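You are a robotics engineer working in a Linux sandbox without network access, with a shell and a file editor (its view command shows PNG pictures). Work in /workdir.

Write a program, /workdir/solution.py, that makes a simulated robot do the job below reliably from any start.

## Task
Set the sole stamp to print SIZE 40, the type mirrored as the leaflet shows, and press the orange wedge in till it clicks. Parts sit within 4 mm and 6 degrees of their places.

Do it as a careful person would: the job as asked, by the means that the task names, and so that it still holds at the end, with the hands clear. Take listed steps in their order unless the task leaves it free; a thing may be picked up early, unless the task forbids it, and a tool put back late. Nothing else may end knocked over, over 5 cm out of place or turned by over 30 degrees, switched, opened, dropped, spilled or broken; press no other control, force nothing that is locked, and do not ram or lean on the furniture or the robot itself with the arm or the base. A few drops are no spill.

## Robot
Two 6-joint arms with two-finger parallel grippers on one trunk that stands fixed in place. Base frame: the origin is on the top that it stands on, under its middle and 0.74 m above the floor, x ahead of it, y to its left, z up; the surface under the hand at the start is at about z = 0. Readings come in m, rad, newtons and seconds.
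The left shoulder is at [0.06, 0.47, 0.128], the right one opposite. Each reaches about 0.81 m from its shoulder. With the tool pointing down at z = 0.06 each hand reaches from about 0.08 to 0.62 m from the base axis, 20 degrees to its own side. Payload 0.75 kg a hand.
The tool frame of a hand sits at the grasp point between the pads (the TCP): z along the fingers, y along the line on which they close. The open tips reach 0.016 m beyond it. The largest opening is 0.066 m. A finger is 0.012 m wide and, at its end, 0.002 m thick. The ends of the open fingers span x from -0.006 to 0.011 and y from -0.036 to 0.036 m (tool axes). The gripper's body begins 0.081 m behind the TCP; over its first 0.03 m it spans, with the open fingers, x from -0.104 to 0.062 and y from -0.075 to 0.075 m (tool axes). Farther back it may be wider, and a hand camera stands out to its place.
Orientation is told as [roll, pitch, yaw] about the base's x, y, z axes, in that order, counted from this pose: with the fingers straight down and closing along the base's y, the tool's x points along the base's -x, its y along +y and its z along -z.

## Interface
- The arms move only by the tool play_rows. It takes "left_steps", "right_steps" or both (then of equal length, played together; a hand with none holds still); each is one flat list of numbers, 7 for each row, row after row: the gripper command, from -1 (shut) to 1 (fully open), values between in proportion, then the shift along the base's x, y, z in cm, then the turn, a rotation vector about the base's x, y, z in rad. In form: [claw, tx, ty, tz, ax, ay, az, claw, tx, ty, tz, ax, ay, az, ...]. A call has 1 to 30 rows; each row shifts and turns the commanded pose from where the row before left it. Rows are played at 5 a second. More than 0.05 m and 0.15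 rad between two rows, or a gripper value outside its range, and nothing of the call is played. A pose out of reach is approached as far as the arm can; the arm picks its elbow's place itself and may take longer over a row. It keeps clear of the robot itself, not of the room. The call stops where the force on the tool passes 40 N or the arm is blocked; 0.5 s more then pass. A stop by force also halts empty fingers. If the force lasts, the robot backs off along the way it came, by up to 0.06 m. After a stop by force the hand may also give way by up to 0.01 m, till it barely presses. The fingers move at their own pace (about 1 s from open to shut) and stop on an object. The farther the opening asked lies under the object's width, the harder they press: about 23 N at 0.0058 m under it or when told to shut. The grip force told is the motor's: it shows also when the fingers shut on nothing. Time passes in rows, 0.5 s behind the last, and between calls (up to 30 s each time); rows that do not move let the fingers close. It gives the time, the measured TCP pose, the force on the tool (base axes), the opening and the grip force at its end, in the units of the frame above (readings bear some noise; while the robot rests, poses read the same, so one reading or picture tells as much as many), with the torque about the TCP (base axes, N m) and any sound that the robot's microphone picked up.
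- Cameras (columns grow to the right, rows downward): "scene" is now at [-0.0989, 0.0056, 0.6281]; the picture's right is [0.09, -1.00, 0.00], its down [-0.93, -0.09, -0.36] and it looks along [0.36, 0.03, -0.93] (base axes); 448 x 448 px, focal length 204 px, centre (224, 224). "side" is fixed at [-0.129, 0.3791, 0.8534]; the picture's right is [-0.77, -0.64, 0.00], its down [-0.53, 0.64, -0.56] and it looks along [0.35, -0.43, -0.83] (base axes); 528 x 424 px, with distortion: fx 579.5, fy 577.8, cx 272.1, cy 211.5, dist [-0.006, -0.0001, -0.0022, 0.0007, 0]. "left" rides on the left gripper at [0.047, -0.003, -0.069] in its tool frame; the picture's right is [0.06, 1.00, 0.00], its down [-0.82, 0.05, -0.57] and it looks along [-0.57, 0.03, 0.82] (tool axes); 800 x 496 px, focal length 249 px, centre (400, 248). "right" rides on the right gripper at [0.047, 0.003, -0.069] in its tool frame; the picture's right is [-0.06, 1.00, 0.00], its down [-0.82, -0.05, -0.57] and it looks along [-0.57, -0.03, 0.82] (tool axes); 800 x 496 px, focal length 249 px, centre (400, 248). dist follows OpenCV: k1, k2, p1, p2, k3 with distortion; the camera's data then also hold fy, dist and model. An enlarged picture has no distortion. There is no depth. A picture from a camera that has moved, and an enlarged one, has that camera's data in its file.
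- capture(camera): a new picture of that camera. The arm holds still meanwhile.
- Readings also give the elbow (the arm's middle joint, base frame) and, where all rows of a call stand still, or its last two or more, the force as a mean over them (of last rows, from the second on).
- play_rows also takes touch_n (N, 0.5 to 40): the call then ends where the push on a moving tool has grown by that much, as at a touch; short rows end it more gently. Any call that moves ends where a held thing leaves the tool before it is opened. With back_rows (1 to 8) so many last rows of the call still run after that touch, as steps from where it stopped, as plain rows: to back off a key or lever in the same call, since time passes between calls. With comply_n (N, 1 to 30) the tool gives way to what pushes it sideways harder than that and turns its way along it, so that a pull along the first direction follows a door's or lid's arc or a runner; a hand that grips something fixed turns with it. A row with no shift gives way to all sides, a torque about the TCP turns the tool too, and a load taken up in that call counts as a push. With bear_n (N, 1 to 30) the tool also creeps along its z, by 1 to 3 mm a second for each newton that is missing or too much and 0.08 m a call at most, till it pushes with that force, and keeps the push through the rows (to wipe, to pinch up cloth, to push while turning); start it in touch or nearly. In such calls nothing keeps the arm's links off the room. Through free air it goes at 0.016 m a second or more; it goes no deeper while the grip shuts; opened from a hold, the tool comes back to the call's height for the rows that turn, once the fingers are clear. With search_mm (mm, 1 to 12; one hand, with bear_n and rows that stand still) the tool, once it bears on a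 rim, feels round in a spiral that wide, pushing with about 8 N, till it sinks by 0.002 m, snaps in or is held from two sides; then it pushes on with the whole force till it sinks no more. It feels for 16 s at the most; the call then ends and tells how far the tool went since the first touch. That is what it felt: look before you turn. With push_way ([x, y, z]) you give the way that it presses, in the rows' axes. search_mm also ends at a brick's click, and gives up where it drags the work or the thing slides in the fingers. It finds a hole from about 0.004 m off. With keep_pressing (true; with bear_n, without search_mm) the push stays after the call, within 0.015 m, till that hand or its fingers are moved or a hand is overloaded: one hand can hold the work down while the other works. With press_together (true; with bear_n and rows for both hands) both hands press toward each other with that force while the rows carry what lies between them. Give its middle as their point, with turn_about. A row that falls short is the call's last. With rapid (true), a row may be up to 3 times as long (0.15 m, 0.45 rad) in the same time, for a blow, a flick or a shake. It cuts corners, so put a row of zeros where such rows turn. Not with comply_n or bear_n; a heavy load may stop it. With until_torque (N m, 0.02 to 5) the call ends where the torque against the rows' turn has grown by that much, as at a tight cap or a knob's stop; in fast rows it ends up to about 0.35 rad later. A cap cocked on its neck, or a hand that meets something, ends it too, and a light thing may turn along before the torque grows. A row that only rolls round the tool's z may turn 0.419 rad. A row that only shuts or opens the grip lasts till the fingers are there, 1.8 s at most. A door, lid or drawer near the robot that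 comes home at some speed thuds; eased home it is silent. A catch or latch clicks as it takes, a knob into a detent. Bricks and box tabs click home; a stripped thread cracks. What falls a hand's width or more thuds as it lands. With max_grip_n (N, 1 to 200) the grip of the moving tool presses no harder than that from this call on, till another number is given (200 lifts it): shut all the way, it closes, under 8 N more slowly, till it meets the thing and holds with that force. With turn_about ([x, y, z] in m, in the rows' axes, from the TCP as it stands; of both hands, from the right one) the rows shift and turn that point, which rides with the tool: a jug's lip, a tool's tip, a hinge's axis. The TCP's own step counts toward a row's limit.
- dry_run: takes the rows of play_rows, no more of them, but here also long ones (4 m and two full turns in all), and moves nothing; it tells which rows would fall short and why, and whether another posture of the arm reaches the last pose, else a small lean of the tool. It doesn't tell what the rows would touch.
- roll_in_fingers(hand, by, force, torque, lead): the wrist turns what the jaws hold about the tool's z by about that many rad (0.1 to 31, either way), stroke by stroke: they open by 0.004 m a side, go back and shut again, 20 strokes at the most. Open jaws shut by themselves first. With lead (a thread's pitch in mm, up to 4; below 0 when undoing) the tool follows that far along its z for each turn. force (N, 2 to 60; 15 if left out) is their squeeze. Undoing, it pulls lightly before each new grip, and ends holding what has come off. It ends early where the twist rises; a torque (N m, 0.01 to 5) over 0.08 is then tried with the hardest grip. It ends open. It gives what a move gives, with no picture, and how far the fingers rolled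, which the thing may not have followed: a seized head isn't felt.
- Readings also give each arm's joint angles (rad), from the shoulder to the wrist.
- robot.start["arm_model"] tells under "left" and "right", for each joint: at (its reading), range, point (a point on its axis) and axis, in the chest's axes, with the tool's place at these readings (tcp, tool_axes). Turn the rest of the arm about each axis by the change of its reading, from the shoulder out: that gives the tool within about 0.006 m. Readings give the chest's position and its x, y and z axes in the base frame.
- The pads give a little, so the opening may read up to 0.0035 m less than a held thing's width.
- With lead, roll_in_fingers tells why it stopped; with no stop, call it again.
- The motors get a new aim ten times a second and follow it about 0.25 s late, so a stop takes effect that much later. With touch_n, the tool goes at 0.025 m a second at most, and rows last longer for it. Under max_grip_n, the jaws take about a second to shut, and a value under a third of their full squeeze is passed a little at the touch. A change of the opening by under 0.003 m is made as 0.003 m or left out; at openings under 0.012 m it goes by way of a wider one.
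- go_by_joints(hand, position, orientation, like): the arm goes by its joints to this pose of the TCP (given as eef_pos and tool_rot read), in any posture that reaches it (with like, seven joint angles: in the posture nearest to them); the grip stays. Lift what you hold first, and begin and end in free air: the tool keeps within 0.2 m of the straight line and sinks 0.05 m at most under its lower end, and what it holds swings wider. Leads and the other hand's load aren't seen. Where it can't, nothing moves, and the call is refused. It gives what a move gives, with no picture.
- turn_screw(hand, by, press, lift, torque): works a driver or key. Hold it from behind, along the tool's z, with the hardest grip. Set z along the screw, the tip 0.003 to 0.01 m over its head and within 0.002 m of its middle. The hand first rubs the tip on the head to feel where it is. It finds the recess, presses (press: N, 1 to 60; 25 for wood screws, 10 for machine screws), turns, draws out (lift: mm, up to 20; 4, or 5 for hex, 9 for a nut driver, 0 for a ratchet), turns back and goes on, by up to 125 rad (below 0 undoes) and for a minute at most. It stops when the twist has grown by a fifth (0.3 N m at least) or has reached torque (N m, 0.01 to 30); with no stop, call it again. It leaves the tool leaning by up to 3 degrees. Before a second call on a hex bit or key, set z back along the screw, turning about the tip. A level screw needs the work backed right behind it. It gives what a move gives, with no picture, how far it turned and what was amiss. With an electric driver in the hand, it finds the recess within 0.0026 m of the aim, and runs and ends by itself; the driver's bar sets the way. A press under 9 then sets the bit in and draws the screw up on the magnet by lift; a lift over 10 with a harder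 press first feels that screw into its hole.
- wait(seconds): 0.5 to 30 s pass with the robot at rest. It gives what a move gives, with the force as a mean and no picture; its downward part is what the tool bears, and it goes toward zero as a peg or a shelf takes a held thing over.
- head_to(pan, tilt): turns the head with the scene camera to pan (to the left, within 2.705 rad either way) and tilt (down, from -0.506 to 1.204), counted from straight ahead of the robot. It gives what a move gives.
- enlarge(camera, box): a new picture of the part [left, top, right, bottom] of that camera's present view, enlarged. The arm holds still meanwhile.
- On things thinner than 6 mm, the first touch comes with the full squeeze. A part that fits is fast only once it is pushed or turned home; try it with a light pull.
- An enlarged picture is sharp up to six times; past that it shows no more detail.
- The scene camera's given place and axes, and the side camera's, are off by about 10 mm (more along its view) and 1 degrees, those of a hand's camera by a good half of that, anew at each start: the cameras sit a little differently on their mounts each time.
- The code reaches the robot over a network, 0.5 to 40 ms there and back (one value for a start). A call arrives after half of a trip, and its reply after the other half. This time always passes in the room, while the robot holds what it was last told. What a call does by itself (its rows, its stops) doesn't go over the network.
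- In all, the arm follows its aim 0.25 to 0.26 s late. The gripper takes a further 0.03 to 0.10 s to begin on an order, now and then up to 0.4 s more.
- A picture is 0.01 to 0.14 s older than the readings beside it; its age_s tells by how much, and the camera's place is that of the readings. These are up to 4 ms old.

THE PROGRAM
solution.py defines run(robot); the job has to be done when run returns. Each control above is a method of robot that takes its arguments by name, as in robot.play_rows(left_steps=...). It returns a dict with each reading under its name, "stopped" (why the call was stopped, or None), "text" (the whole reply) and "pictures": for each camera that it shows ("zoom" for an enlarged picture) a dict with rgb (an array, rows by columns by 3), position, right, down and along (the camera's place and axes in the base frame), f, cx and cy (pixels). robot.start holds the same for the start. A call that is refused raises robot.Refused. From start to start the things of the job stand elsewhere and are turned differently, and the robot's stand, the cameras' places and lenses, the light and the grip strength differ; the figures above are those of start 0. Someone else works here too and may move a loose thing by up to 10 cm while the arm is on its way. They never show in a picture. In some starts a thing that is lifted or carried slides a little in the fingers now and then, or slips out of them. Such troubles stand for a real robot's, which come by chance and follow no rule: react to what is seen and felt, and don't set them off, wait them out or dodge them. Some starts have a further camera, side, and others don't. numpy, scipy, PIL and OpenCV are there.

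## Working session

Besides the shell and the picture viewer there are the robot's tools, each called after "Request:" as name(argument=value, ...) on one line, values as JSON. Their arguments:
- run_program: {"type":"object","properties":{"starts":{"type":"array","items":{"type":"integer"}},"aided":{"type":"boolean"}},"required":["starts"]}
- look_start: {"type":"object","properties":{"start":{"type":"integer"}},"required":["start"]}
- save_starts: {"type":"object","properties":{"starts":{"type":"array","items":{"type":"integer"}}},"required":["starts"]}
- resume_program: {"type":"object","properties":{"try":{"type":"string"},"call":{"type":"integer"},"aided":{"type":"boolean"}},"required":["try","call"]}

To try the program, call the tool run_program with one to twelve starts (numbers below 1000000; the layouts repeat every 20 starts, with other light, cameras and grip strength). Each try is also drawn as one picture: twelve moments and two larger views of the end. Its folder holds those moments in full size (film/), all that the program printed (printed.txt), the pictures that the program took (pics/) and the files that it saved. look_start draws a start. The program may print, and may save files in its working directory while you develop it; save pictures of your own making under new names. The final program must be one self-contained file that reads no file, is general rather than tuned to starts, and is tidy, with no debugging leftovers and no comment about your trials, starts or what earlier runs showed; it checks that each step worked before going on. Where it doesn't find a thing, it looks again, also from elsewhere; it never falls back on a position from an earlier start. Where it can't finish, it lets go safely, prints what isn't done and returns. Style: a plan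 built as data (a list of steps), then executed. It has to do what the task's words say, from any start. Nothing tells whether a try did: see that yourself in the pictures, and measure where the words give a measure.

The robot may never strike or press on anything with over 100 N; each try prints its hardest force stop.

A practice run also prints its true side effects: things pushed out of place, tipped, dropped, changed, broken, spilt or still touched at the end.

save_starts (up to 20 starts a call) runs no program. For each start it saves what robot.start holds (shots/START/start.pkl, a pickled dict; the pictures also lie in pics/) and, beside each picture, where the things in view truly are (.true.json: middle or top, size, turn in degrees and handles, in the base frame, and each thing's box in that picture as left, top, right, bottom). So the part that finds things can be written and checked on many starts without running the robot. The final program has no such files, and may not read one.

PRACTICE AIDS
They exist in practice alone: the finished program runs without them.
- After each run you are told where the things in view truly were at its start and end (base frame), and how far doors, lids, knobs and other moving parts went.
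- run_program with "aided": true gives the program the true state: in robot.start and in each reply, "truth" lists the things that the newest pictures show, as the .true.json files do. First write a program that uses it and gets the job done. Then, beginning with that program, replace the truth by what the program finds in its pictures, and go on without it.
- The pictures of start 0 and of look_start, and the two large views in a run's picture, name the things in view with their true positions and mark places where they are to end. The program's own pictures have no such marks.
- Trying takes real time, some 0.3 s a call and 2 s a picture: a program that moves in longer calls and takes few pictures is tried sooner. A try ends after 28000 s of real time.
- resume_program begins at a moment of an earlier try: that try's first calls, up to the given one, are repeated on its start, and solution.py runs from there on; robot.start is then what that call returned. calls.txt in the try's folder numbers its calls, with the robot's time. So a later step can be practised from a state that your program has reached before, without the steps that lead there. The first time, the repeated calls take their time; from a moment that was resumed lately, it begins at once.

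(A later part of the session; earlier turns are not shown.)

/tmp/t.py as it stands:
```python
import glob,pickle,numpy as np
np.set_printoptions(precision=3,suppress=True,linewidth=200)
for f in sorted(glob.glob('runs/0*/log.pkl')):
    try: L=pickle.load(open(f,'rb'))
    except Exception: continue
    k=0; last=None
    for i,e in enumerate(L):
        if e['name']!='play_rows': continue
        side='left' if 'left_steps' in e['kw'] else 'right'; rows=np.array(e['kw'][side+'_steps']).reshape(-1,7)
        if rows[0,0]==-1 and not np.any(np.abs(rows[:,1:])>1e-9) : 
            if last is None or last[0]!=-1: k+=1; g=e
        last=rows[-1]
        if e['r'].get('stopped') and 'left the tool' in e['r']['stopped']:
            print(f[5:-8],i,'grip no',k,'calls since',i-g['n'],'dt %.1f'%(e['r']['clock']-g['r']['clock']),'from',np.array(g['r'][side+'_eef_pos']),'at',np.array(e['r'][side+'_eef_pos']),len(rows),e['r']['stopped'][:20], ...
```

Request:
run_program(starts=[33,51,71,72,73,74,76,78,80,83,85,87], aided=true)

```text
start 33: the program ran to its end; ended at 843 s after 338 calls; force stops 0; side effects: none; picture: runs/025_start33/film.png
truly, at the start (base frame, m): type holder middle [0.296, 0.066, 0.014], turned 27.0 degrees; letter z type middle [0.325, -0.256, 0.021], turned 94.0 degrees; letter s type middle [0.302, -0.055, 0.008], turned -79.0 degrees; letter e type middle [0.227, -0.06, 0.007], turned -58.0 degrees; letter i type middle [0.382, -0.217, 0.013], turned 173.0 degrees; figure four type middle [0.221, 0.3, 0.021], turned -178.0 degrees; figure nought type middle [0.225, 0.181, 0.021], turned 38.0 degrees; type spacer middle [0.228, 0.394, 0.005], turned 79.0 degrees; lock wedge middle [0.31, 0.187, 0.016], turned -145.0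 degrees; figure seven type middle [0.327, 0.27, 0.021], turned -90.0 degrees; stamp leaflet middle [0.523, 0.162, 0.133], turned -92.0 degrees; letter l type middle [0.255, -0.17, 0.021], turned -90.0 degrees; figure board middle [0.285, 0.27, 0.004], turned -90.0 degrees; letter r type middle [0.327, -0.17, 0.021], turned -90.0 degrees; letter board middle [0.285, -0.17, 0.004], turned -90.0 degrees; figure three type middle [0.255, 0.324, 0.021], turned -90.0 degrees
truly, at the end (base frame, m): type holder middle [0.296, 0.066, 0.014], turned 27.0 degrees; letter z type middle [0.308, 0.055, 0.029], turned 27.0 degrees; letter s type middle [0.333, 0.067, 0.029], turned -153.0 degrees; letter e type middle [0.294, 0.048, 0.029], turned 27.0 degrees; letter i type middle [0.32, 0.062, 0.029], turned 27.0 degrees; figure four type middle [0.27, 0.036, 0.029], turned 27.0 degrees; figure nought type middle [0.255, 0.028, 0.029], turned 27.0 degrees; type spacer middle [0.283, 0.043, 0.028], turned -153.0 degrees; lock wedge middle [0.349, 0.076, 0.033], turned 27.0 degrees; figure three type middle [0.255, 0.324, 0.021], turned -90.0 degrees; figure seven type middle [0.327, 0.27, 0.021], turned -90.0 degrees; figure board middle [0.285, 0.27, 0.004], turned -90.0 degrees; letter l type middle [0.255, -0.17, 0.021], turned -90.0 degrees; letter r type middle [0.327, -0.17, 0.021], turned -90.0 degrees; letter board middle [0.285, -0.17, 0.004], turned -90.0 degrees; stamp leaflet middle [0.523, 0.162, 0.133], turned -92.0 degrees
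Done: the type is set and the wedge has clicked in.
cpu 117

start 51: the program ran to its end; ended at 881 s after 352 calls; force stops 0; side effects: none; picture: runs/025_start51/film.png
truly, at the start (base frame, m): type holder middle [0.21, -0.039, 0.014], turned 65.0 degrees; letter z type middle [0.192, -0.152, 0.011], turned -9.0 degrees; letter s type middle [0.316, -0.3, 0.021], turned 124.0 degrees; letter e type middle [0.217, -0.375, 0.011], turned -82.0 degrees; letter i type middle [0.117, -0.254, 0.011], turned 84.0 degrees; figure four type middle [0.211, 0.284, 0.011], turned -177.0 degrees; figure nought type middle [0.171, 0.168, 0.021], turned -70.0 degrees; type spacer middle [0.23, 0.189, 0.02], turned 95.0 degrees; lock wedge middle [0.332, 0.069, 0.011], turned -34.0 degrees; stamp leaflet middle [0.468, -0.058, 0.133], turned -93.0 degrees; letter r type middle [0.277, -0.27, 0.021], turned -90.0 degrees; figure seven type middle [0.277, 0.17, 0.021], turned -90.0 degrees; letter l type middle [0.205, -0.27, 0.021], turned -90.0 degrees; letter board middle [0.235, -0.27, 0.004], turned -90.0 degrees; figure board middle [0.235, 0.17, 0.004], turned -90.0 degrees; figure three type middle [0.205, 0.224, 0.021], turned -90.0 degrees
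truly, at the end (base frame, m): type holder middle [0.21, -0.039, 0.014], turned 65.0 degrees; letter z type middle [0.227, -0.04, 0.029], turned -115.0 degrees; letter s type middle [0.238, -0.015, 0.029], turned 65.0 degrees; letter e type middle [0.22, -0.054, 0.029], turned 65.0 degrees; letter i type middle [0.232, -0.027, 0.029], turned -115.0 degrees; figure four type middle [0.209, -0.078, 0.029], turned 65.0 degrees; figure nought type middle [0.202, -0.093, 0.029], turned -115.0 degrees; type spacer middle [0.215, -0.065, 0.028], turned 65.0 degrees; lock wedge middle [0.246, 0.002, 0.033], turned -115.0 degrees; letter l type middle [0.205, -0.27, 0.021], turned -90.0 degrees; letter r type middle [0.277, -0.27, 0.021], turned -90.0 degrees; letter board middle [0.235, -0.27, 0.004], turned -90.0 degrees; figure three type middle [0.205, 0.224, 0.021], turned -90.0 degrees; figure seven type middle [0.277, 0.17, 0.021], turned -90.0 degrees; figure board middle [0.235, 0.17, 0.004], turned -90.0 degrees; folded blue t-shirt middle [0.205, 0.738, 0.037], turned -89.0 degrees
Done: the type is set and the wedge has clicked in.
cpu 127

start 71: the program ran to its end; ended at 914 s after 370 calls; force stops 0; side effects: none; picture: runs/025_start71/film.png
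truly, at the start (base frame, m): type holder middle [0.21, -0.039, 0.014], turned 65.0 degrees; letter z type middle [0.192, -0.152, 0.011], turned -9.0 degrees; letter s type middle [0.316, -0.3, 0.021], turned 124.0 degrees; letter e type middle [0.217, -0.375, 0.011], turned -82.0 degrees; letter i type middle [0.117, -0.254, 0.011], turned 84.0 degrees; figure four type middle [0.211, 0.284, 0.011], turned -177.0 degrees; figure nought type middle [0.171, 0.168, 0.021], turned -70.0 degrees; type spacer middle [0.23, 0.189, 0.02], turned 95.0 degrees; lock wedge middle [0.332, 0.069, 0.011], turned -34.0 degrees; stamp leaflet middle [0.468, -0.058, 0.133], turned -93.0 degrees; letter r type middle [0.277, -0.27, 0.021], turned -90.0 degrees; figure seven type middle [0.277, 0.17, 0.021], turned -90.0 degrees; figure board middle [0.235, 0.17, 0.004], turned -90.0 degrees; letter l type middle [0.205, -0.27, 0.021], turned -90.0 degrees; letter board middle [0.235, -0.27, 0.004], turned -90.0 degrees; figure three type middle [0.205, 0.224, 0.021], turned -90.0 degrees
truly, at the end (base frame, m): type holder middle [0.21, -0.039, 0.014], turned 65.0 degrees; letter z type middle [0.226, -0.04, 0.029], turned -115.0 degrees; letter s type middle [0.238, -0.015, 0.029], turned 65.0 degrees; letter e type middle [0.22, -0.054, 0.029], turned 65.0 degrees; letter i type middle [0.233, -0.027, 0.029], turned -115.0 degrees; figure four type middle [0.209, -0.078, 0.029], turned 65.0 degrees; figure nought type middle [0.201, -0.093, 0.029], turned -115.0 degrees; type spacer middle [0.215, -0.065, 0.028], turned -115.0 degrees; lock wedge middle [0.246, 0.002, 0.033], turned -115.0 degrees; letter l type middle [0.205, -0.27, 0.021], turned -90.0 degrees; letter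 r type middle [0.277, -0.27, 0.021], turned -90.0 degrees; letter board middle [0.235, -0.27, 0.004], turned -90.0 degrees; figure three type middle [0.205, 0.224, 0.021], turned -90.0 degrees; figure seven type middle [0.277, 0.17, 0.021], turned -90.0 degrees; figure board middle [0.235, 0.17, 0.004], turned -90.0 degrees; folded blue t-shirt middle [0.205, 0.738, 0.037], turned -89.0 degrees
Trouble: the left arm stopped: stopped in row 8 (left hand): the held thing left the tool; the commanded pose is now the measured one
Done: the type is set and the wedge has clicked in.
cpu 129

start 72: the program ran to its end; ended at 714 s after 278 calls; force stops 0; side effects: none; picture: runs/025_start72/film.png
truly, at the start (base frame, m): type holder middle [0.147, -0.002, 0.014], turned 104.0 degrees; letter z type middle [0.189, -0.327, 0.009], turned 54.0 degrees; letter s type middle [0.251, -0.308, 0.021], turned 150.0 degrees; letter e type middle [0.194, -0.137, 0.021], turned 42.0 degrees; letter i type middle [0.09, -0.101, 0.006], turned -54.0 degrees; figure four type middle [0.193, 0.361, 0.013], turned 88.0 degrees; figure nought type middle [0.07, 0.16, 0.008], turned 115.0 degrees; type spacer middle [0.195, 0.334, 0.005], turned 169.0 degrees; lock wedge middle [0.265, 0.117, 0.012], turned -90.0 degrees; stamp leaflet middle [0.414, 0.0, 0.133], turned -95.0 degrees; figure seven type middle [0.227, 0.22, 0.021], turned -90.0 degrees; letter r type middle [0.227, -0.22, 0.021], turned -90.0 degrees; figure board middle [0.185, 0.22, 0.004], turned -90.0 degrees; letter board middle [0.185, -0.22, 0.004], turned -90.0 degrees; letter l type middle [0.155, -0.22, 0.021], turned -90.0 degrees; figure three type middle [0.155, 0.274, 0.021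], turned -90.0 degrees
truly, at the end (base frame, m): type holder middle [0.147, -0.002, 0.014], turned 104.0 degrees; letter z type middle [0.159, 0.008, 0.029], turned 104.0 degrees; letter s type middle [0.251, -0.308, 0.021], turned 150.0 degrees; letter e type middle [0.163, -0.007, 0.029], turned 104.0 degrees; letter i type middle [0.101, -0.109, 0.006], turned 108.0 degrees; figure four type middle [0.17, -0.033, 0.029], turned 104.0 degrees; figure nought type middle [0.175, -0.049, 0.029], turned 104.0 degrees; type spacer middle [0.167, -0.019, 0.028], turned 104.0 degrees; lock wedge middle [0.265, 0.117, 0.012], turned -90.0 degrees; letter l type middle [0.155, -0.22, 0.021], turned -90.0 degrees; letter board middle [0.185, -0.22, 0.004], turned -90.0 degrees; letter r type middle [0.227, -0.22, 0.021], turned -90.0 degrees; figure three type middle [0.155, 0.274, 0.021], turned -90.0 degrees; figure seven type middle [0.227, 0.22, 0.021], turned -90.0 degrees; stamp leaflet middle [0.414, 0.0, 0.133], turned -95.0 degrees; figure board middle [0.185, 0.22, 0.004], turned -90.0 degrees
Trouble: the spacer is not where it was
Trouble: the right arm stopped: stopped in row 5 (right hand): the held thing left the tool; the commanded pose is now the measured one
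Trouble: the right arm stopped: stopped in row 5 (right hand): the held thing left the tool; the commanded pose is now the measured one
Trouble: the right arm stopped: stopped in row 12 (right hand): the held thing left the tool; the commanded pose is now the measured one
Trouble: the right arm stopped: stopped in row 8 (right hand): the held thing left the tool; the commanded pose is now the measured one
Traceback (most recent call last):
  File "solution.py", line 2355, in run
    try: _run(robot)
         ~~~~^^^^^^^
  File "solution.py", line 2235, in run
    if not attempt(job, step.act):
           ~~~~~~~^^^^^^^^^^^^^^^
  File "solution.py", line 2351, in attempt
    if _NT[0]>=5: raise RuntimeError('too many troubles')
                  ^^^^^^^^^^^^^^^^^^^^^^^^^^^^^^^^^^^^^^^
RuntimeError: too many troubles

cpu 143

start 73: the program ran to its end; ended at 839 s after 364 calls; force stops 0; side effects: none; picture: runs/025_start73/film.png
truly, at the start (base frame, m): type holder middle [0.296, 0.066, 0.014], turned 27.0 degrees; letter z type middle [0.325, -0.256, 0.021], turned 94.0 degrees; letter s type middle [0.301, -0.055, 0.008], turned -79.0 degrees; letter e type middle [0.227, -0.06, 0.007], turned -58.0 degrees; letter i type middle [0.382, -0.217, 0.013], turned 173.0 degrees; figure four type middle [0.221, 0.3, 0.021], turned -178.0 degrees; figure nought type middle [0.225, 0.181, 0.021], turned 38.0 degrees; type spacer middle [0.228, 0.394, 0.005], turned 79.0 degrees; lock wedge middle [0.31, 0.187, 0.016], turned -145.0 degrees; letter r type middle [0.327, -0.17, 0.021], turned -90.0 degrees; figure seven type middle [0.327, 0.27, 0.021], turned -90.0 degrees; letter l type middle [0.255, -0.17, 0.021], turned -90.0 degrees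; letter board middle [0.285, -0.17, 0.004], turned -90.0 degrees; stamp leaflet middle [0.523, 0.162, 0.133], turned -92.0 degrees; figure board middle [0.285, 0.27, 0.004], turned -90.0 degrees; figure three type middle [0.255, 0.324, 0.021], turned -90.0 degrees
truly, at the end (base frame, m): type holder middle [0.296, 0.066, 0.014], turned 27.0 degrees; letter z type middle [0.308, 0.055, 0.029], turned 27.0 degrees; letter s type middle [0.333, 0.067, 0.029], turned -152.0 degrees; letter e type middle [0.294, 0.048, 0.029], turned 27.0 degrees; letter i type middle [0.32, 0.061, 0.029], turned 27.0 degrees; figure four type middle [0.27, 0.036, 0.029], turned 27.0 degrees; figure nought type middle [0.255, 0.029, 0.029], turned 27.0 degrees; type spacer middle [0.283, 0.043, 0.028], turned -153.0 degrees; lock wedge middle [0.349, 0.075, 0.033], turned -154.0 degrees; figure three type middle [0.255, 0.324, 0.021], turned -90.0 degrees; figure seven type middle [0.327, 0.27, 0.021], turned -90.0 degrees; figure board middle [0.285, 0.27, 0.004], turned -90.0 degrees; letter l type middle [0.255, -0.17, 0.021], turned -90.0 degrees; letter r type middle [0.327, -0.17, 0.021], turned -90.0 degrees; letter board middle [0.285, -0.17, 0.004], turned -90.0 degrees; stamp leaflet middle [0.523, 0.162, 0.133], turned -92.0 degrees
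Done: the type is set and the wedge has clicked in.
cpu 119

start 74: the program ran to its end; ended at 785 s after 312 calls; force stops 0; side effects: none; picture: runs/025_start74/film.png
truly, at the start (base frame, m): type holder middle [0.369, 0.01, 0.014], turned -97.0 degrees; letter z type middle [0.266, -0.243, 0.021], turned -30.0 degrees; letter s type middle [0.409, -0.162, 0.021], turned 77.0 degrees; letter e type middle [0.38, -0.105, 0.007], turned -119.0 degrees; letter i type middle [0.262, -0.171, 0.021], turned 105.0 degrees; figure four type middle [0.324, 0.337, 0.011], turned -179.0 degrees; figure nought type middle [0.414, 0.289, 0.021], turned -47.0 degrees; type spacer middle [0.294, 0.325, 0.005], turned 95.0 degrees; lock wedge middle [0.326, 0.138, 0.016], turned -72.0 degrees; figure seven type middle [0.377, 0.22, 0.021], turned -90.0 degrees; letter l type middle [0.305, -0.22, 0.021], turned -90.0 degrees; letter r type middle [0.377, -0.22, 0.021], turned -90.0 degrees; figure board middle [0.335, 0.22, 0.004], turned -90.0 degrees; letter board middle [0.335, -0.22, 0.004], turned -90.0 degrees; figure three type middle [0.305, 0.274, 0.021], turned -90.0 degrees; stamp leaflet middle [0.597, 0.032, 0.133], turned -82.0 degrees
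truly, at the end (base frame, m): type holder middle [0.369, 0.01, 0.014], turned -97.0 degrees; letter z type middle [0.353, 0.006, 0.029], turned 83.0 degrees; letter s type middle [0.35, -0.021, 0.029], turned -97.0 degrees; letter e type middle [0.356, 0.021, 0.029], turned -97.0 degrees; letter i type middle [0.352, -0.008, 0.029], turned -97.0 degrees; figure four type middle [0.359, 0.048, 0.029], turned -97.0 degrees; figure nought type middle [0.36, 0.065, 0.029], turned 83.0 degrees; type spacer middle [0.357, 0.033, 0.028], turned -97.0 degrees; lock wedge middle [0.348, -0.04, 0.033], turned 82.0 degrees; figure three type middle [0.305, 0.274, 0.021], turned -90.0 degrees; letter l type middle [0.305, -0.22, 0.021], turned -90.0 degrees; letter board middle [0.335, -0.22, 0.004], turned -90.0 degrees; letter r type middle [0.377, -0.22, 0.021], turned -90.0 degrees; figure board middle [0.335, 0.22, 0.004], turned -90.0 degrees; figure seven type middle [0.377, 0.22, 0.021], turned -90.0 degrees; folded blue t-shirt middle [0.304, 0.788, 0.037], turned -89.0 degrees
Done: the type is set and the wedge has clicked in.
cpu 102

start 76: the program ran to its end; ended at 436 s after 139 calls; force stops 0; side effects: none; picture: runs/025_start76/film.png
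truly, at the start (base frame, m): type holder middle [0.179, 0.055, 0.014], turned -162.0 degrees; letter z type middle [0.222, -0.085, 0.021], turned -9.0 degrees; letter s type middle [0.194, -0.217, 0.021], turned -18.0 degrees; letter e type middle [0.112, -0.063, 0.007], turned 75.0 degrees; letter i type middle [0.24, -0.211, 0.021], turned 73.0 degrees; figure four type middle [0.218, 0.385, 0.013], turned -176.0 degrees; figure nought type middle [0.13, 0.248, 0.021], turned -15.0 degrees; type spacer middle [0.102, 0.326, 0.02], turned -112.0 degrees; lock wedge middle [0.285, 0.174, 0.011], turned -6.0 degrees; stamp leaflet middle [0.453, 0.116, 0.133], turned -87.0 degrees; letter r type middle [0.227, -0.17, 0.021], turned -90.0 degrees; letter board middle [0.185, -0.17, 0.004], turned -90.0 degrees; figure seven type middle [0.227, 0.27, 0.021], turned -90.0 degrees; letter l type middle [0.155, -0.17, 0.021], turned -90.0 degrees; figure board middle [0.185, 0.27, 0.004], turned -90.0 degrees; figure three type middle [0.155, 0.324, 0.021], turned -90.0 degrees
truly, at the end (base frame, m): type holder middle [0.179, 0.055, 0.014], turned -162.0 degrees; letter z type middle [0.222, -0.085, 0.021], turned -9.0 degrees; letter s type middle [0.194, -0.217, 0.021], turned -18.0 degrees; letter e type middle [0.074, 0.012, 0.013], turned 155.0 degrees; letter i type middle [0.24, -0.211, 0.021], turned 73.0 degrees; figure four type middle [0.209, 0.081, 0.029], turned -162.0 degrees; figure nought type middle [0.225, 0.086, 0.029], turned -162.0 degrees; type spacer middle [0.195, 0.076, 0.028], turned -162.0 degrees; lock wedge middle [0.285, 0.174, 0.011], turned -6.0 degrees; figure three type middle [0.155, 0.324, 0.021], turned -90.0 degrees; figure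 seven type middle [0.227, 0.27, 0.021], turned -90.0 degrees; figure board middle [0.185, 0.27, 0.004], turned -90.0 degrees; letter r type middle [0.227, -0.17, 0.021], turned -90.0 degrees; letter l type middle [0.155, -0.17, 0.021], turned -90.0 degrees; letter board middle [0.185, -0.17, 0.004], turned -90.0 degrees; stamp leaflet middle [0.453, 0.116, 0.133], turned -87.0 degrees
Trouble: the E is not where it was
Trouble: no way to grip the E
Trouble: no way to grip the E
Trouble: no way to grip the E
Trouble: no way to grip the E
Traceback (most recent call last):
  File "solution.py", line 2355, in run
    try: _run(robot)
         ~~~~^^^^^^^
  File "solution.py", line 2235, in run
    if not attempt(job, step.act):
           ~~~~~~~^^^^^^^^^^^^^^^
  File "solution.py", line 2351, in attempt
    if _NT[0]>=5: raise RuntimeError('too many troubles')
                  ^^^^^^^^^^^^^^^^^^^^^^^^^^^^^^^^^^^^^^^
RuntimeError: too many troubles

cpu 156

start 78: the program ran to its end; ended at 886 s after 349 calls; force stops 0; side effects: none; picture: runs/025_start78/film.png
truly, at the start (base frame, m): type holder middle [0.34, 0.077, 0.014], turned -18.0 degrees; letter z type middle [0.274, -0.252, 0.021], turned 121.0 degrees; letter s type middle [0.367, -0.243, 0.021], turned -46.0 degrees; letter e type middle [0.438, -0.196, 0.007], turned 77.0 degrees; letter i type middle [0.442, -0.103, 0.011], turned 87.0 degrees; figure four type middle [0.341, 0.381, 0.013], turned -93.0 degrees; figure nought type middle [0.36, 0.217, 0.021], turned 28.0 degrees; type spacer middle [0.256, 0.312, 0.02], turned -126.0 degrees; lock wedge middle [0.238, 0.211, 0.012], turned -180.0 degrees; figure seven type middle [0.377, 0.27, 0.021], turned -90.0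 degrees; figure board middle [0.335, 0.27, 0.004], turned -90.0 degrees; figure three type middle [0.305, 0.324, 0.021], turned -90.0 degrees; letter l type middle [0.305, -0.17, 0.021], turned -90.0 degrees; letter r type middle [0.377, -0.17, 0.021], turned -90.0 degrees; letter board middle [0.335, -0.17, 0.004], turned -90.0 degrees; stamp leaflet middle [0.568, 0.057, 0.133], turned -94.0 degrees
truly, at the end (base frame, m): type holder middle [0.34, 0.077, 0.014], turned -18.0 degrees; letter z type middle [0.341, 0.061, 0.029], turned -18.0 degrees; letter s type middle [0.369, 0.052, 0.029], turned 162.0 degrees; letter e type middle [0.327, 0.066, 0.029], turned -18.0 degrees; letter i type middle [0.355, 0.057, 0.029], turned -18.0 degrees; figure four type middle [0.302, 0.075, 0.029], turned -18.0 degrees; figure nought type middle [0.285, 0.08, 0.029], turned -18.0 degrees; type spacer middle [0.315, 0.07, 0.028], turned 162.0 degrees; lock wedge middle [0.385, 0.047, 0.033], turned 162.0 degrees; figure three type middle [0.305, 0.324, 0.021], turned -90.0 degrees; figure board middle [0.335, 0.27, 0.004], turned -90.0 degrees; figure seven type middle [0.377, 0.27, 0.021], turned -90.0 degrees; letter l type middle [0.305, -0.17, 0.021], turned -90.0 degrees; letter board middle [0.335, -0.17, 0.004], turned -90.0 degrees; letter r type middle [0.377, -0.17, 0.021], turned -90.0 degrees
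Trouble: the E is not where it was
Trouble: the I has slid too far in the fingers
Done: the type is set and the wedge has clicked in.
cpu 131

start 80: the program ran to its end; ended at 691 s after 278 calls; force stops 0; side effects: none; picture: runs/025_start80/film.png
truly, at the start (base frame, m): type holder middle [0.247, 0.02, 0.014], turned -174.0 degrees; letter z type middle [0.318, -0.286, 0.021], turned -66.0 degrees; letter s type middle [0.232, -0.171, 0.021], turned -140.0 degrees; letter e type middle [0.269, -0.257, 0.021], turned -38.0 degrees; letter i type middle [0.273, -0.115, 0.006], turned -82.0 degrees; figure four type middle [0.272, 0.352, 0.013], turned -26.0 degrees; figure nought type middle [0.317, 0.337, 0.008], turned 158.0 degrees; type spacer middle [0.238, 0.239, 0.02], turned -95.0 degrees; lock wedge middle [0.313, 0.163, 0.016], turned -11.0 degrees; figure seven type middle [0.277, 0.22, 0.021], turned -90.0 degrees; letter r type middle [0.277, -0.22, 0.021], turned -90.0 degrees; stamp leaflet middle [0.499, 0.051, 0.133], turned -81.0 degrees; figure board middle [0.235, 0.22, 0.004], turned -90.0 degrees; letter l type middle [0.205, -0.22, 0.021], turned -90.0 degrees; letter board middle [0.235, -0.22, 0.004], turned -90.0 degrees; figure three type middle [0.205, 0.274, 0.021], turned -90.0 degrees
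truly, at the end (base frame, m): type holder middle [0.247, 0.02, 0.014], turned -174.0 degrees; letter z type middle [0.24, 0.035, 0.029], turned 6.0 degrees; letter s type middle [0.212, 0.032, 0.029], turned 6.0 degrees; letter e type middle [0.255, 0.037, 0.029], turned -174.0 degrees; letter i type middle [0.226, 0.033, 0.029], turned 6.0 degrees; figure four type middle [0.282, 0.039, 0.029], turned -174.0 degrees; figure nought type middle [0.299, 0.04, 0.029], turned -174.0 degrees; type spacer middle [0.267, 0.037, 0.028], turned 6.0 degrees; lock wedge middle [0.194, 0.03, 0.033], turned 5.0 degrees; figure three type middle [0.205, 0.274, 0.021], turned -90.0 degrees; letter l type middle [0.205, -0.22, 0.021], turned -90.0 degrees; figure seven type middle [0.277, 0.22, 0.021], turned -90.0 degrees; letter r type middle [0.277, -0.22, 0.021], turned -90.0 degrees; figure board middle [0.235, 0.22, 0.004], turned -90.0 degrees; letter board middle [0.235, -0.22, 0.004], turned -90.0 degrees; folded blue t-shirt middle [0.205, 0.788, 0.037], turned -89.0 degrees
Done: the type is set and the wedge has clicked in.
cpu 104

start 83: the program ran to its end; ended at 838 s after 332 calls; force stops 0; side effects: none; picture: runs/025_start83/film.png
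truly, at the start (base frame, m): type holder middle [0.194, 0.082, 0.014], turned 177.0 degrees; letter z type middle [0.165, -0.181, 0.021], turned -159.0 degrees; letter s type middle [0.344, -0.13, 0.008], turned -35.0 degrees; letter e type middle [0.177, -0.108, 0.021], turned -110.0 degrees; letter i type middle [0.161, -0.225, 0.021], turned 131.0 degrees; figure four type middle [0.191, 0.406, 0.013], turned -178.0 degrees; figure nought type middle [0.34, 0.212, 0.008], turned -52.0 degrees; type spacer middle [0.234, 0.275, 0.02], turned 178.0 degrees; lock wedge middle [0.314, 0.356, 0.011], turned 7.0 degrees; letter r type middle [0.277, -0.17, 0.021], turned -90.0 degrees; letter board middle [0.235, -0.17, 0.004], turned -90.0 degrees; letter l type middle [0.205, -0.17, 0.021], turned -90.0 degrees; stamp leaflet middle [0.484, 0.133, 0.133], turned -91.0 degrees; figure seven type middle [0.267, 0.273, 0.021], turned -83.0 degrees; figure three type middle [0.189, 0.318, 0.021], turned -83.0 degrees; figure board middle [0.225, 0.268, 0.004], turned -83.0 degrees
truly, at the end (base frame, m): type holder middle [0.194, 0.082, 0.014], turned 177.0 degrees; letter z type middle [0.189, 0.097, 0.029], turned -3.0 degrees; letter s type middle [0.162, 0.098, 0.029], turned -3.0 degrees; letter e type middle [0.204, 0.096, 0.029], turned 177.0 degrees; letter i type middle [0.175, 0.098, 0.029], turned 177.0 degrees; figure four type middle [0.231, 0.095, 0.029], turned 177.0 degrees; figure nought type middle [0.248, 0.094, 0.029], turned -3.0 degrees; type spacer middle [0.216, 0.096, 0.028], turned -3.0 degrees; lock wedge middle [0.143, 0.099, 0.033], turned 177.0 degrees; figure three type middle [0.189, 0.318, 0.021], turned -83.0 degrees; figure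 seven type middle [0.267, 0.273, 0.021], turned -83.0 degrees; figure board middle [0.225, 0.268, 0.004], turned -83.0 degrees; letter l type middle [0.205, -0.17, 0.021], turned -90.0 degrees; letter r type middle [0.277, -0.17, 0.021], turned -90.0 degrees; letter board middle [0.235, -0.17, 0.004], turned -90.0 degrees; stamp leaflet middle [0.484, 0.133, 0.133], turned -91.0 degrees
Trouble: the left arm stopped: stopped in row 6 (left hand): the held thing left the tool; the commanded pose is now the measured one
Trouble: the E is not where it was
Done: the type is set and the wedge has clicked in.
cpu 135

start 85: the program ran to its end; ended at 702 s after 286 calls; force stops 0; side effects: none; picture: runs/025_start85/film.png
truly, at the start (base frame, m): type holder middle [0.237, 0.006, 0.014], turned 151.0 degrees; letter z type middle [0.228, -0.187, 0.021], turned -95.0 degrees; letter s type middle [0.279, -0.297, 0.021], turned 172.0 degrees; letter e type middle [0.319, -0.201, 0.021], turned 80.0 degrees; letter i type middle [0.159, -0.18, 0.021], turned 123.0 degrees; figure four type middle [0.262, 0.348, 0.013], turned 169.0 degrees; figure nought type middle [0.307, 0.277, 0.021], turned -51.0 degrees; type spacer middle [0.17, 0.334, 0.005], turned 124.0 degrees; lock wedge middle [0.151, 0.217, 0.016], turned -152.0 degrees; stamp leaflet middle [0.476, 0.106, 0.133], turned -85.0 degrees; figure seven type middle [0.277, 0.22, 0.021], turned -90.0 degrees; letter r type middle [0.277, -0.22, 0.021], turned -90.0 degrees; figure board middle [0.235, 0.22, 0.004], turned -90.0 degrees; letter l type middle [0.205, -0.22, 0.021], turned -90.0 degrees; letter board middle [0.235, -0.22, 0.004], turned -90.0 degrees; figure three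 type middle [0.205, 0.274, 0.021], turned -90.0 degrees
truly, at the end (base frame, m): type holder middle [0.237, 0.006, 0.014], turned 151.0 degrees; letter z type middle [0.239, 0.022, 0.029], turned -29.0 degrees; letter s type middle [0.215, 0.035, 0.029], turned -28.0 degrees; letter e type middle [0.252, 0.014, 0.029], turned 151.0 degrees; letter i type middle [0.227, 0.029, 0.029], turned 152.0 degrees; figure four type middle [0.276, 0.001, 0.029], turned 151.0 degrees; figure nought type middle [0.291, -0.006, 0.029], turned -29.0 degrees; type spacer middle [0.263, 0.009, 0.028], turned -29.0 degrees; lock wedge middle [0.199, 0.044, 0.033], turned -28.0 degrees; figure three type middle [0.205, 0.274, 0.021], turned -90.0 degrees; letter l type middle [0.205, -0.22, 0.021], turned -90.0 degrees; figure seven type middle [0.277, 0.22, 0.021], turned -90.0 degrees; letter r type middle [0.277, -0.22, 0.021], turned -90.0 degrees; figure board middle [0.235, 0.22, 0.004], turned -90.0 degrees; letter board middle [0.235, -0.22, 0.004], turned -90.0 degrees; folded blue t-shirt middle [0.204, 0.788, 0.037], turned -89.0 degrees
Trouble: the 0 is not where it was
Done: the type is set and the wedge has clicked in.
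cpu 117

start 87: the program ran to its end; ended at 790 s after 306 calls; force stops 0; side effects: none; picture: runs/025_start87/film.png
truly, at the start (base frame, m): type holder middle [0.334, 0.092, 0.014], turned 178.0 degrees; letter z type middle [0.273, -0.21, 0.021], turned 1.0 degrees; letter s type middle [0.447, -0.18, 0.008], turned -27.0 degrees; letter e type middle [0.258, -0.251, 0.021], turned -101.0 degrees; letter i type middle [0.381, -0.049, 0.006], turned -3.0 degrees; figure four type middle [0.262, 0.338, 0.021], turned 13.0 degrees; figure nought type middle [0.29, 0.199, 0.021], turned -22.0 degrees; type spacer middle [0.374, 0.391, 0.012], turned 13.0 degrees; lock wedge middle [0.335, 0.207, 0.016], turned 146.0 degrees; letter r type middle [0.377, -0.17, 0.021], turned -90.0 degrees; letter l type middle [0.305, -0.17, 0.021], turned -90.0 degrees; figure seven type middle [0.377, 0.27, 0.021], turned -90.0 degrees; letter board middle [0.335, -0.17, 0.004], turned -90.0 degrees; figure three type middle [0.305, 0.324, 0.021], turned -90.0 degrees; figure board middle [0.335, 0.27, 0.004], turned -90.0 degrees; stamp leaflet middle [0.602, 0.039, 0.133], turned -93.0 degrees
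truly, at the end (base frame, m): type holder middle [0.334, 0.092, 0.014], turned 178.0 degrees; letter z type middle [0.328, 0.107, 0.029], turned -2.0 degrees; letter s type middle [0.3, 0.108, 0.029], turned -1.0 degrees; letter e type middle [0.344, 0.107, 0.029], turned 178.0 degrees; letter i type middle [0.314, 0.107, 0.029], turned -1.0 degrees; figure four type middle [0.37, 0.106, 0.029], turned 178.0 degrees; figure nought type middle [0.387, 0.105, 0.029], turned -2.0 degrees; type spacer middle [0.356, 0.106, 0.028], turned 178.0 degrees; lock wedge middle [0.282, 0.109, 0.033], turned 178.0 degrees; figure three type middle [0.305, 0.324, 0.021], turned -90.0 degrees; figure board middle [0.335, 0.27, 0.004], turned -90.0 degrees; figure seven type middle [0.377, 0.27, 0.021], turned -90.0 degrees; letter l type middle [0.305, -0.17, 0.021], turned -90.0 degrees; letter board middle [0.335, -0.17, 0.004], turned -90.0 degrees; letter r type middle [0.377, -0.17, 0.021], turned -90.0 degrees
Done: the type is set and the wedge has clicked in.
cpu 96
```

```bash
cd /workdir
sed -n '/PLAN I/,$p' runs/025_start72/trace.txt | cut -c1-230 | head -70; echo; sed -n '/PLAN E/,$p' runs/025_start76/trace.txt | cut -c1-230 | head -40
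```

```text
[271] PLAN I right down [104.  -96.    5.5] up[-1  0  0] lean0.0 hd-121.5 pitch 0 tip [1. 0. 1.] open 36 cost 0.5
[273] examined 7 [  96.4 -100.3    6. ] up[-1  0  0] lean0.0 hd158.0 7:x-1=0.80 7:x+1=0.80 I:x-1=0.79 moved [-0.1  0.2  0.5 -0.  -0.   3.4] ERR[-130.6 -320.3  -15. ] tilt 90/0 
[275]   settled [-0.9  0.1  0.6 -0.6  3.2 -4.1]
[276]   contact glide miss [-0.9  0.  -0.4 -0.7  2.6 -4.8] F [-0.1  0.8  3.4]
[276]   settled [-0.9  0.  -0.4 -0.7  2.6 -4.8]
[277]   gap 20.8 asked 0 force 33.2
[278] TROUBLE the right arm stopped: stopped in row 8 (right hand): the held thing left the tool; the commanded pose is now the measured one

[96] PLAN E left down [116. -48.   7.] up[-1  0  0] lean0.0 hd-152.9 pitch 0 tip [2.5 0.  8. ] open 36 cost 1.5
[98] examined E [112.5 -65.5   7. ] up[-1  0  0] lean0.0 hd-39.7 E:x-1=0.63 L:x-1=0.49 Z:x-1=0.32 moved [-0.1  0.2 -0.   0.   0.  -0.8] ERR[ 0.5 -2.5  0. ] tilt 90/90 
[99]   settled [ 0.2  0.5 -1.8  3.8 -0.3 -4.3]
[100]   contact glide miss [ 0.  -1.   0.   4.  -0.7 -1.7] F [-0.6 -1.8  3.7]
[100]   settled [ 0.  -1.   0.   4.  -0.7 -1.7]
[101]   gap 21.0 asked 0 force 32.4
[104]   load [ -1.1   0.1  -0.5  -6.8 -32.2  -1.1] gap 21.0 ERR[-0.3 -3.4 -1.1] tilt 92/90 score 0.50
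[106]   settled [0.2 1.5 1.5 5.7 0.8 1.9]
[107]   contact glide miss [ 0.4 -0.4  1.6  2.9  0.9  1.9] F [-1.3 -0.4  3.4]
[108]   gap 36.0 asked 36 force 0.2
[109] PLAN E right down [116. -48.  13.] up[0 0 1] lean0.0 hd153.7 pitch 46 tip [-3.  0.  5.] open 36 cost 3.7
[114] examined E [115.6 -47.3   7. ] up[-1  0  0] lean0.0 hd-147.1 E:x-1=0.74 L:x-1=0.23 E:x+1=0.07 moved [-0.8  1.1  0.   0.  -0.  -5.5] ERR[-1.4 -2.3  0. ] tilt 90/90 
[117]   settled [-0.5 -0.3 -1.6 -5.9  2.1 -0.1]
[118]   contact glide miss [-0.3  1.  -0.3 -2.6  1.9  0.4] F [-0.3  1.   2. ]
[118]   settled [-0.3  1.  -0.3 -2.6  1.9  0.4]
[119]   gap 21.0 asked 0 force 33.0
[124]   load [ -0.8  -0.1  -2.8   1.9 -19.    0.3] gap 21.0 ERR[ 0.8  0.  -0.3] tilt 1/0 score 0.77
[125]   settled [ 1.3 -0.3 -1.2 -7.3  2.2 -0.6]
[126]   contact glide miss [-1.3  2.   2.1  3.8  2.3  3.1] F [1.6 0.7 6.2]
[127]   gap 36.0 asked 36 force 0.0
[128] PLAN E left slot pitch 0 tip [2. 0. 3.] open 36 cost 0.4
[132] TROUBLE the E is not where it was
[132] LETGO None
[136]   survey E [74.8  9.9 13. ] up[0 0 1] lean0.0 hd155.4 E:z+1=0.79 E:z+1=0.77 L:z+1=0.57 True ERR[ 0.8 -2.1  0. ] tilt 0/0
[136] TROUBLE no way to grip the E
[136] LETGO None
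[137] TROUBLE no way to grip the E
[137] LETGO None
[138] TROUBLE no way to grip the E
[138] LETGO None
[139] TROUBLE no way to grip the E
```

```bash
cd /workdir && grep -B14 -A3 'slid too far' runs/025_start78/trace.txt | cut -c1-200; grep -h -A2 'is not where' runs/025*/trace.txt | grep -v LETGO | cut -c1-200
```

```text
[200]   settled [0.4 0.4 0.2 0.4 2.8 1.5]
[201]   gap 10.1 asked 0 force 22.3
[205]   load [-0.7 -0.1 -4.1 -4.6 -6.   2.6] gap 10.1 ERR[-1.9 -3.4  0.5] tilt 1/0 score 0.75
[206]   settled [ 0.1 -0.3 -0.9 -0.6  4.3 -0.4]
[207]   contact glide miss [-0.2  0.2  2.2  5.   2.5 -4. ] F [-0.2 -1.6  6.1]
[208]   gap 25.2 asked 25 force 0.0
[209] PLAN I left slot pitch 20 tip [1. 0. 3.] open 36 cost 2.7
[213] examined I [392.9 -36.3  13. ] up[0 0 1] lean0.0 hd175.7 I:z+1=0.75 7:z+1=-0.00 7:z+1=-0.01 moved [ 1.1 -0.5  0.  -0.  -0.   4.8] ERR[-0.1 -4.3  0. ] tilt 0/0 
[214]   settled [ 0.2 -0.7  0.3  4.5 -2.1 -4.2]
[215]   contact glide miss [ 0.2  0.6 -0.3 -1.5  0.6  4.8] F [ 1.3 -3.2  3.3]
[215]   settled [ 0.2  0.6 -0.3 -1.5  0.6  4.8]
[216]   gap 21.1 asked 0 force 23.3
[220]   load [ -0.8   0.1   0.3 -10.1  37.   -1.6] gap 21.1 ERR[ 0.4 -4.2 -0.6] tilt 3/1 score 0.49
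[220]   holder moved [ 0.5 -0.2  0.2  2.2  0.3  0.5]
[220] TROUBLE the I has slid too far in the fingers
[220] LETGO ('I', 0.0211)
[221]   gap 21.1 asked 0 force 22.9
[224]   contact glide miss [-0.5 -1.2  4.  -4.6  0.5 -0.4] F [ 1.7 -2.9  1.6]
[113] TROUBLE the spacer is not where it was
[117]   survey spacer [282.9 336.1   5. ] up[-1  0  0] lean0.0 hd21.9 spacer:x-1=0.90 spacer:x-1=0.74 spacer:x+1=0.68 True ERR[ 7.9 -0.9  0. ] tilt 90/90
--
[132] TROUBLE the E is not where it was
[136]   survey E [74.8  9.9 13. ] up[0 0 1] lean0.0 hd155.4 E:z+1=0.79 E:z+1=0.77 L:z+1=0.57 True ERR[ 0.8 -2.1  0. ] tilt 0/0
--
[94] TROUBLE the E is not where it was
[97]   survey E [ 445.2 -300.9    7. ] up[1 0 0] lean0.0 hd-92.1 E:x+1=0.91 E:x-1=0.91 0:x-1=0.84 True ERR[-2.8 -5.9  0. ] tilt 90/90
--
[174] TROUBLE the E is not where it was
[178]   survey E [ 246.8 -134.3   21. ] up[0 0 1] lean0.0 hd-116.6 E:z+1=0.80 E:z+1=0.80 L:z+1=0.55 True ERR[ 4.8 -0.3  0. ] tilt 0/0
--
[50] TROUBLE the 0 is not where it was
[54]   survey 0 [261.2 253.6  21. ] up[0 0 1] lean0.0 hd125.9 0:z+1=0.96 0:z+1=0.92 0:y+1=0.43 True ERR[5.2 3.6 0. ] tilt 0/0
```

```bash
cd /workdir && grep -E 'PLAN|TROUBLE|gap .* asked 0|survey|examined' runs/025_start72/trace.txt | sed -n '10,$p' | grep -v 'survey [RL73]' | cut -c1-170 | tail -52; python3 /tmp/t.py | grep ^025
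```

```text
[83] PLAN 4 left down [200. 384.  13.] up[0 0 1] lean0.0 hd117.8 pitch 15 tip [0. 0. 3.] open 36 cost 1.0
[85] examined 4 [199.5 360.3  13. ] up[0 0 1] lean0.0 hd87.3 4:z+1=0.80 3:z-1=-0.20 3:z-1=-0.20 moved [-1.5  0.4 -0.  -0.  -0.  -9.6] ERR[ 6.5 -0.7  0. ] tilt 0/0 
[89]   gap 21.1 asked 0 force 33.1
[96] PLAN 4 left slot pitch 10 tip [3. 0. 3.] open 36 cost 1.6
[98] examined 4 [200.7 384.1  13. ] up[0 0 1] lean0.0 hd117.7 4:z+1=0.75 4:z+1=-0.17 4:z-1=-0.19 moved [-0.1  0.5  0.  -0.  -0.  -2.9] ERR[6.7 0.1 0. ] tilt 0/0 
[101]   gap 21.1 asked 0 force 32.5
[111] PLAN spacer left down [200. 336.   5.] up[-1  0  0] lean0.0 hd-112.4 pitch 0 tip [ 0.5 -6.   0. ] open 31 cost 5.0
[113] TROUBLE the spacer is not where it was
[117]   survey spacer [282.9 336.1   5. ] up[-1  0  0] lean0.0 hd21.9 spacer:x-1=0.90 spacer:x-1=0.74 spacer:x+1=0.68 True ERR[ 7.9 -0.9  0. ] tilt 90/90
[117] PLAN spacer left down [284.  336.   11.5] up[0 0 1] lean0.0 hd101.4 pitch 44 tip [-2.  0.  1.] open 36 cost 2.2
[120] examined spacer [282.  334.6   5. ] up[-1  0  0] lean0.0 hd72.5 spacer:x-1=0.63 spacer:x-1=0.42 spacer:x-1=0.40 moved [-0.9 -1.5 -0.  -0.   0.  -2.6] ERR[ 7.  -2.4 
[126]   gap 20.8 asked 0 force 32.5
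[134] PLAN spacer left slot pitch 10 tip [3.  0.  3.5] open 36 cost 1.6
[137] examined spacer [284.2 336.2  11.5] up[0 0 1] lean0.0 hd101.2 spacer:z+1=0.96 spacer:y-1=0.58 spacer:y+1=0.53 moved [ 0.2  0.3  0.   0.  -0.  -2.1] ERR[ 6.2 -0.8 -0
[140]   gap 20.8 asked 0 force 32.7
[152] PLAN E right slot pitch 0 tip [1. 0. 3.] open 36 cost 0.2
[156] examined E [ 199.7 -137.1   21. ] up[0 0 1] lean0.0 hd41.5 E:z+1=0.78 L:z+1=0.17 E:z+1=0.11 moved [-0.2  0.2 -0.  -0.   0.   3.5] ERR[ 5.7 -0.1  0. ] tilt 0/0 
[159]   gap 21.1 asked 0 force 32.8
[171] PLAN Z right down [ 188.  -336.     8.5] up[1 0 0] lean0.0 hd-171.7 pitch 15 tip [2.5 0.  0. ] open 40 cost 7.2
[174] examined Z [ 194.2 -326.     8.5] up[1 0 0] lean0.0 hd-174.6 Z:x+1=0.86 S:x+1=0.82 R:x+1=0.77 moved [-0.1  1.  -0.   0.  -0.   9.8] ERR[ 5.2  1.  -0.5] tilt 90/90 
[178]   gap 25.1 asked 0 force 33.3
[185] PLAN Z right down [ 188. -336.   13.] up[0 0 1] lean0.0 hd113.2 pitch 52 tip [0. 0. 1.] open 36 cost 1.1
[188] examined Z [ 187.5 -333.9    8.5] up[1 0 0] lean0.0 hd110.3 Z:x+1=0.66 S:x+1=0.12 E:x+1=-0.10 moved [-0.4  1.7  0.  -0.   0.  -3.7] ERR[ 4.5  2.1 -0.5] tilt 90/90 
[193]   gap 21.1 asked 0 force 33.3
[194] TROUBLE the right arm stopped: stopped in row 5 (right hand): the held thing left the tool; the commanded pose is now the measured one
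[196]   gap 0.0 asked 0 force 24.9
[200]   survey Z [ 191.6 -334.7    8.5] up[1 0 0] lean0.0 hd-21.5 Z:x+1=0.86 R:x+1=0.82 R:x-1=0.82 True ERR[ 5.6 -0.7 -0.5] tilt 90/90
[200] PLAN Z right down [ 188. -336.   13.] up[0 0 1] lean0.0 hd112.2 pitch 46 tip [0. 0. 1.] open 36 cost 3.8
[203] examined Z [ 190.5 -333.     8.5] up[1 0 0] lean0.0 hd133.0 Z:x+1=0.63 S:x+1=0.07 E:x-1=-0.05 moved [-1.1  1.7 -0.  -0.  -0.   9. ] ERR[ 4.5  1.  -0.5] tilt 90/90 
[206]   gap 21.1 asked 0 force 33.9
[207] TROUBLE the right arm stopped: stopped in row 5 (right hand): the held thing left the tool; the commanded pose is now the measured one
[209]   gap 0.0 asked 0 force 25.7
[213]   survey Z [ 195.6 -331.     8.5] up[1 0 0] lean0.0 hd-38.4 Z:x+1=0.86 R:x-1=0.83 R:x+1=0.83 True ERR[ 5.6  0.  -0.5] tilt 90/90
[213] PLAN Z right down [ 200. -336.   13.] up[0 0 1] lean0.0 hd114.4 pitch 52 tip [0. 0. 5.] open 30 cost 3.1
[216] examined Z [ 194.4 -328.9    8.5] up[1 0 0] lean0.0 hd-71.1 Z:x+1=0.66 S:x+1=0.09 E:x-1=-0.08 moved [-1.2  2.1 -0.  -0.  -0.   1. ] ERR[ 4.4  2.1 -0.5] tilt 90/90 
[219]   gap 21.1 asked 0 force 32.9
[220] TROUBLE the right arm stopped: stopped in row 12 (right hand): the held thing left the tool; the commanded pose is now the measured one
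[222]   gap 0.0 asked 0 force 25.5
[226]   survey Z [ 223.5 -281.4   21. ] up[ 0  0 -1] lean0.0 hd-19.0 Z:z-1=0.75 S:z-1=0.67 E:z-1=0.63 True ERR[ 5.5 -0.4  0. ] tilt 180/180
[226] PLAN Z right down [ 212. -276.   19.] up[ 0 -1  0] lean0.0 hd-139.0 pitch 46 tip [0. 0. 0.] open 31 cost 3.7
[229] examined Z [ 222.3 -282.4   21. ] up[ 0  0 -1] lean0.0 hd-18.5 Z:z-1=0.86 S:z-1=0.56 R:z-1=0.47 moved [-1.1 -1.  -0.   0.  -0.   8. ] ERR[ 4.3 -1.4  0. ] tilt 180/1
[232]   gap 16.2 asked 0 force 32.6
[241] PLAN Z right down [ 212. -276.   21.] up[0 0 1] lean0.0 hd-139.0 pitch 46 tip [0. 0. 1.] open 31 cost 3.2
[244] examined Z [ 212.3 -273.1   19. ] up[ 0 -1  0] lean0.0 hd-139.4 Z:y-1=0.58 4:y+1=0.07 4:y-1=0.07 moved [-0.1  2.5  0.  -0.   0.  -6.8] ERR[5.3 1.9 0. ] tilt 90/90 
[247]   gap 16.2 asked 0 force 32.8
[255] PLAN Z right slot pitch 0 tip [0. 0. 3.] open 36 cost 0.0
[257] examined Z [ 212.7 -274.5   21. ] up[0 0 1] lean0.0 hd-139.1 Z:z+1=0.81 S:z+1=-0.06 R:z-1=-0.11 moved [ 0.3  1.   0.  -0.   0.  -3. ] ERR[ 5.7 -0.5  0. ] tilt 0/0 
[260]   gap 21.1 asked 0 force 32.9
[271] PLAN I right down [104.  -96.    5.5] up[-1  0  0] lean0.0 hd-121.5 pitch 0 tip [1. 0. 1.] open 36 cost 0.5
[273] examined 7 [  96.4 -100.3    6. ] up[-1  0  0] lean0.0 hd158.0 7:x-1=0.80 7:x+1=0.80 I:x-1=0.79 moved [-0.1  0.2  0.5 -0.  -0.   3.4] ERR[-130.6 -320.3  -15. ] tilt
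[277]   gap 20.8 asked 0 force 33.2
[278] TROUBLE the right arm stopped: stopped in row 8 (right hand): the held thing left the tool; the commanded pose is now the measured one
025_start71 121 grip no 5 calls since 1 dt 2.5 from [0.223 0.198 0.041] at [0.222 0.197 0.083] 11 stopped in row 8 (le []
025_start72 194 grip no 9 calls since 1 dt 2.0 from [ 0.19  -0.341  0.024] at [ 0.191 -0.342  0.049] 12 stopped in row 5 (ri []
025_start72 207 grip no 10 calls since 1 dt 1.9 from [ 0.19  -0.341  0.021] at [ 0.192 -0.341  0.048] 12 stopped in row 5 (ri []
025_start72 220 grip no 11 calls since 1 dt 3.7 from [ 0.199 -0.34   0.021] at [ 0.2   -0.341  0.083] 12 stopped in row 12 (r []
025_start72 278 grip no 15 calls since 1 dt 2.5 from [ 0.093 -0.1    0.018] at [ 0.093 -0.1    0.059] 12 stopped in row 8 (ri []
025_start83 115 grip no 5 calls since 1 dt 2.0 from [0.204 0.408 0.03 ] at [0.204 0.409 0.06 ] 12 stopped in row 6 (le []
```

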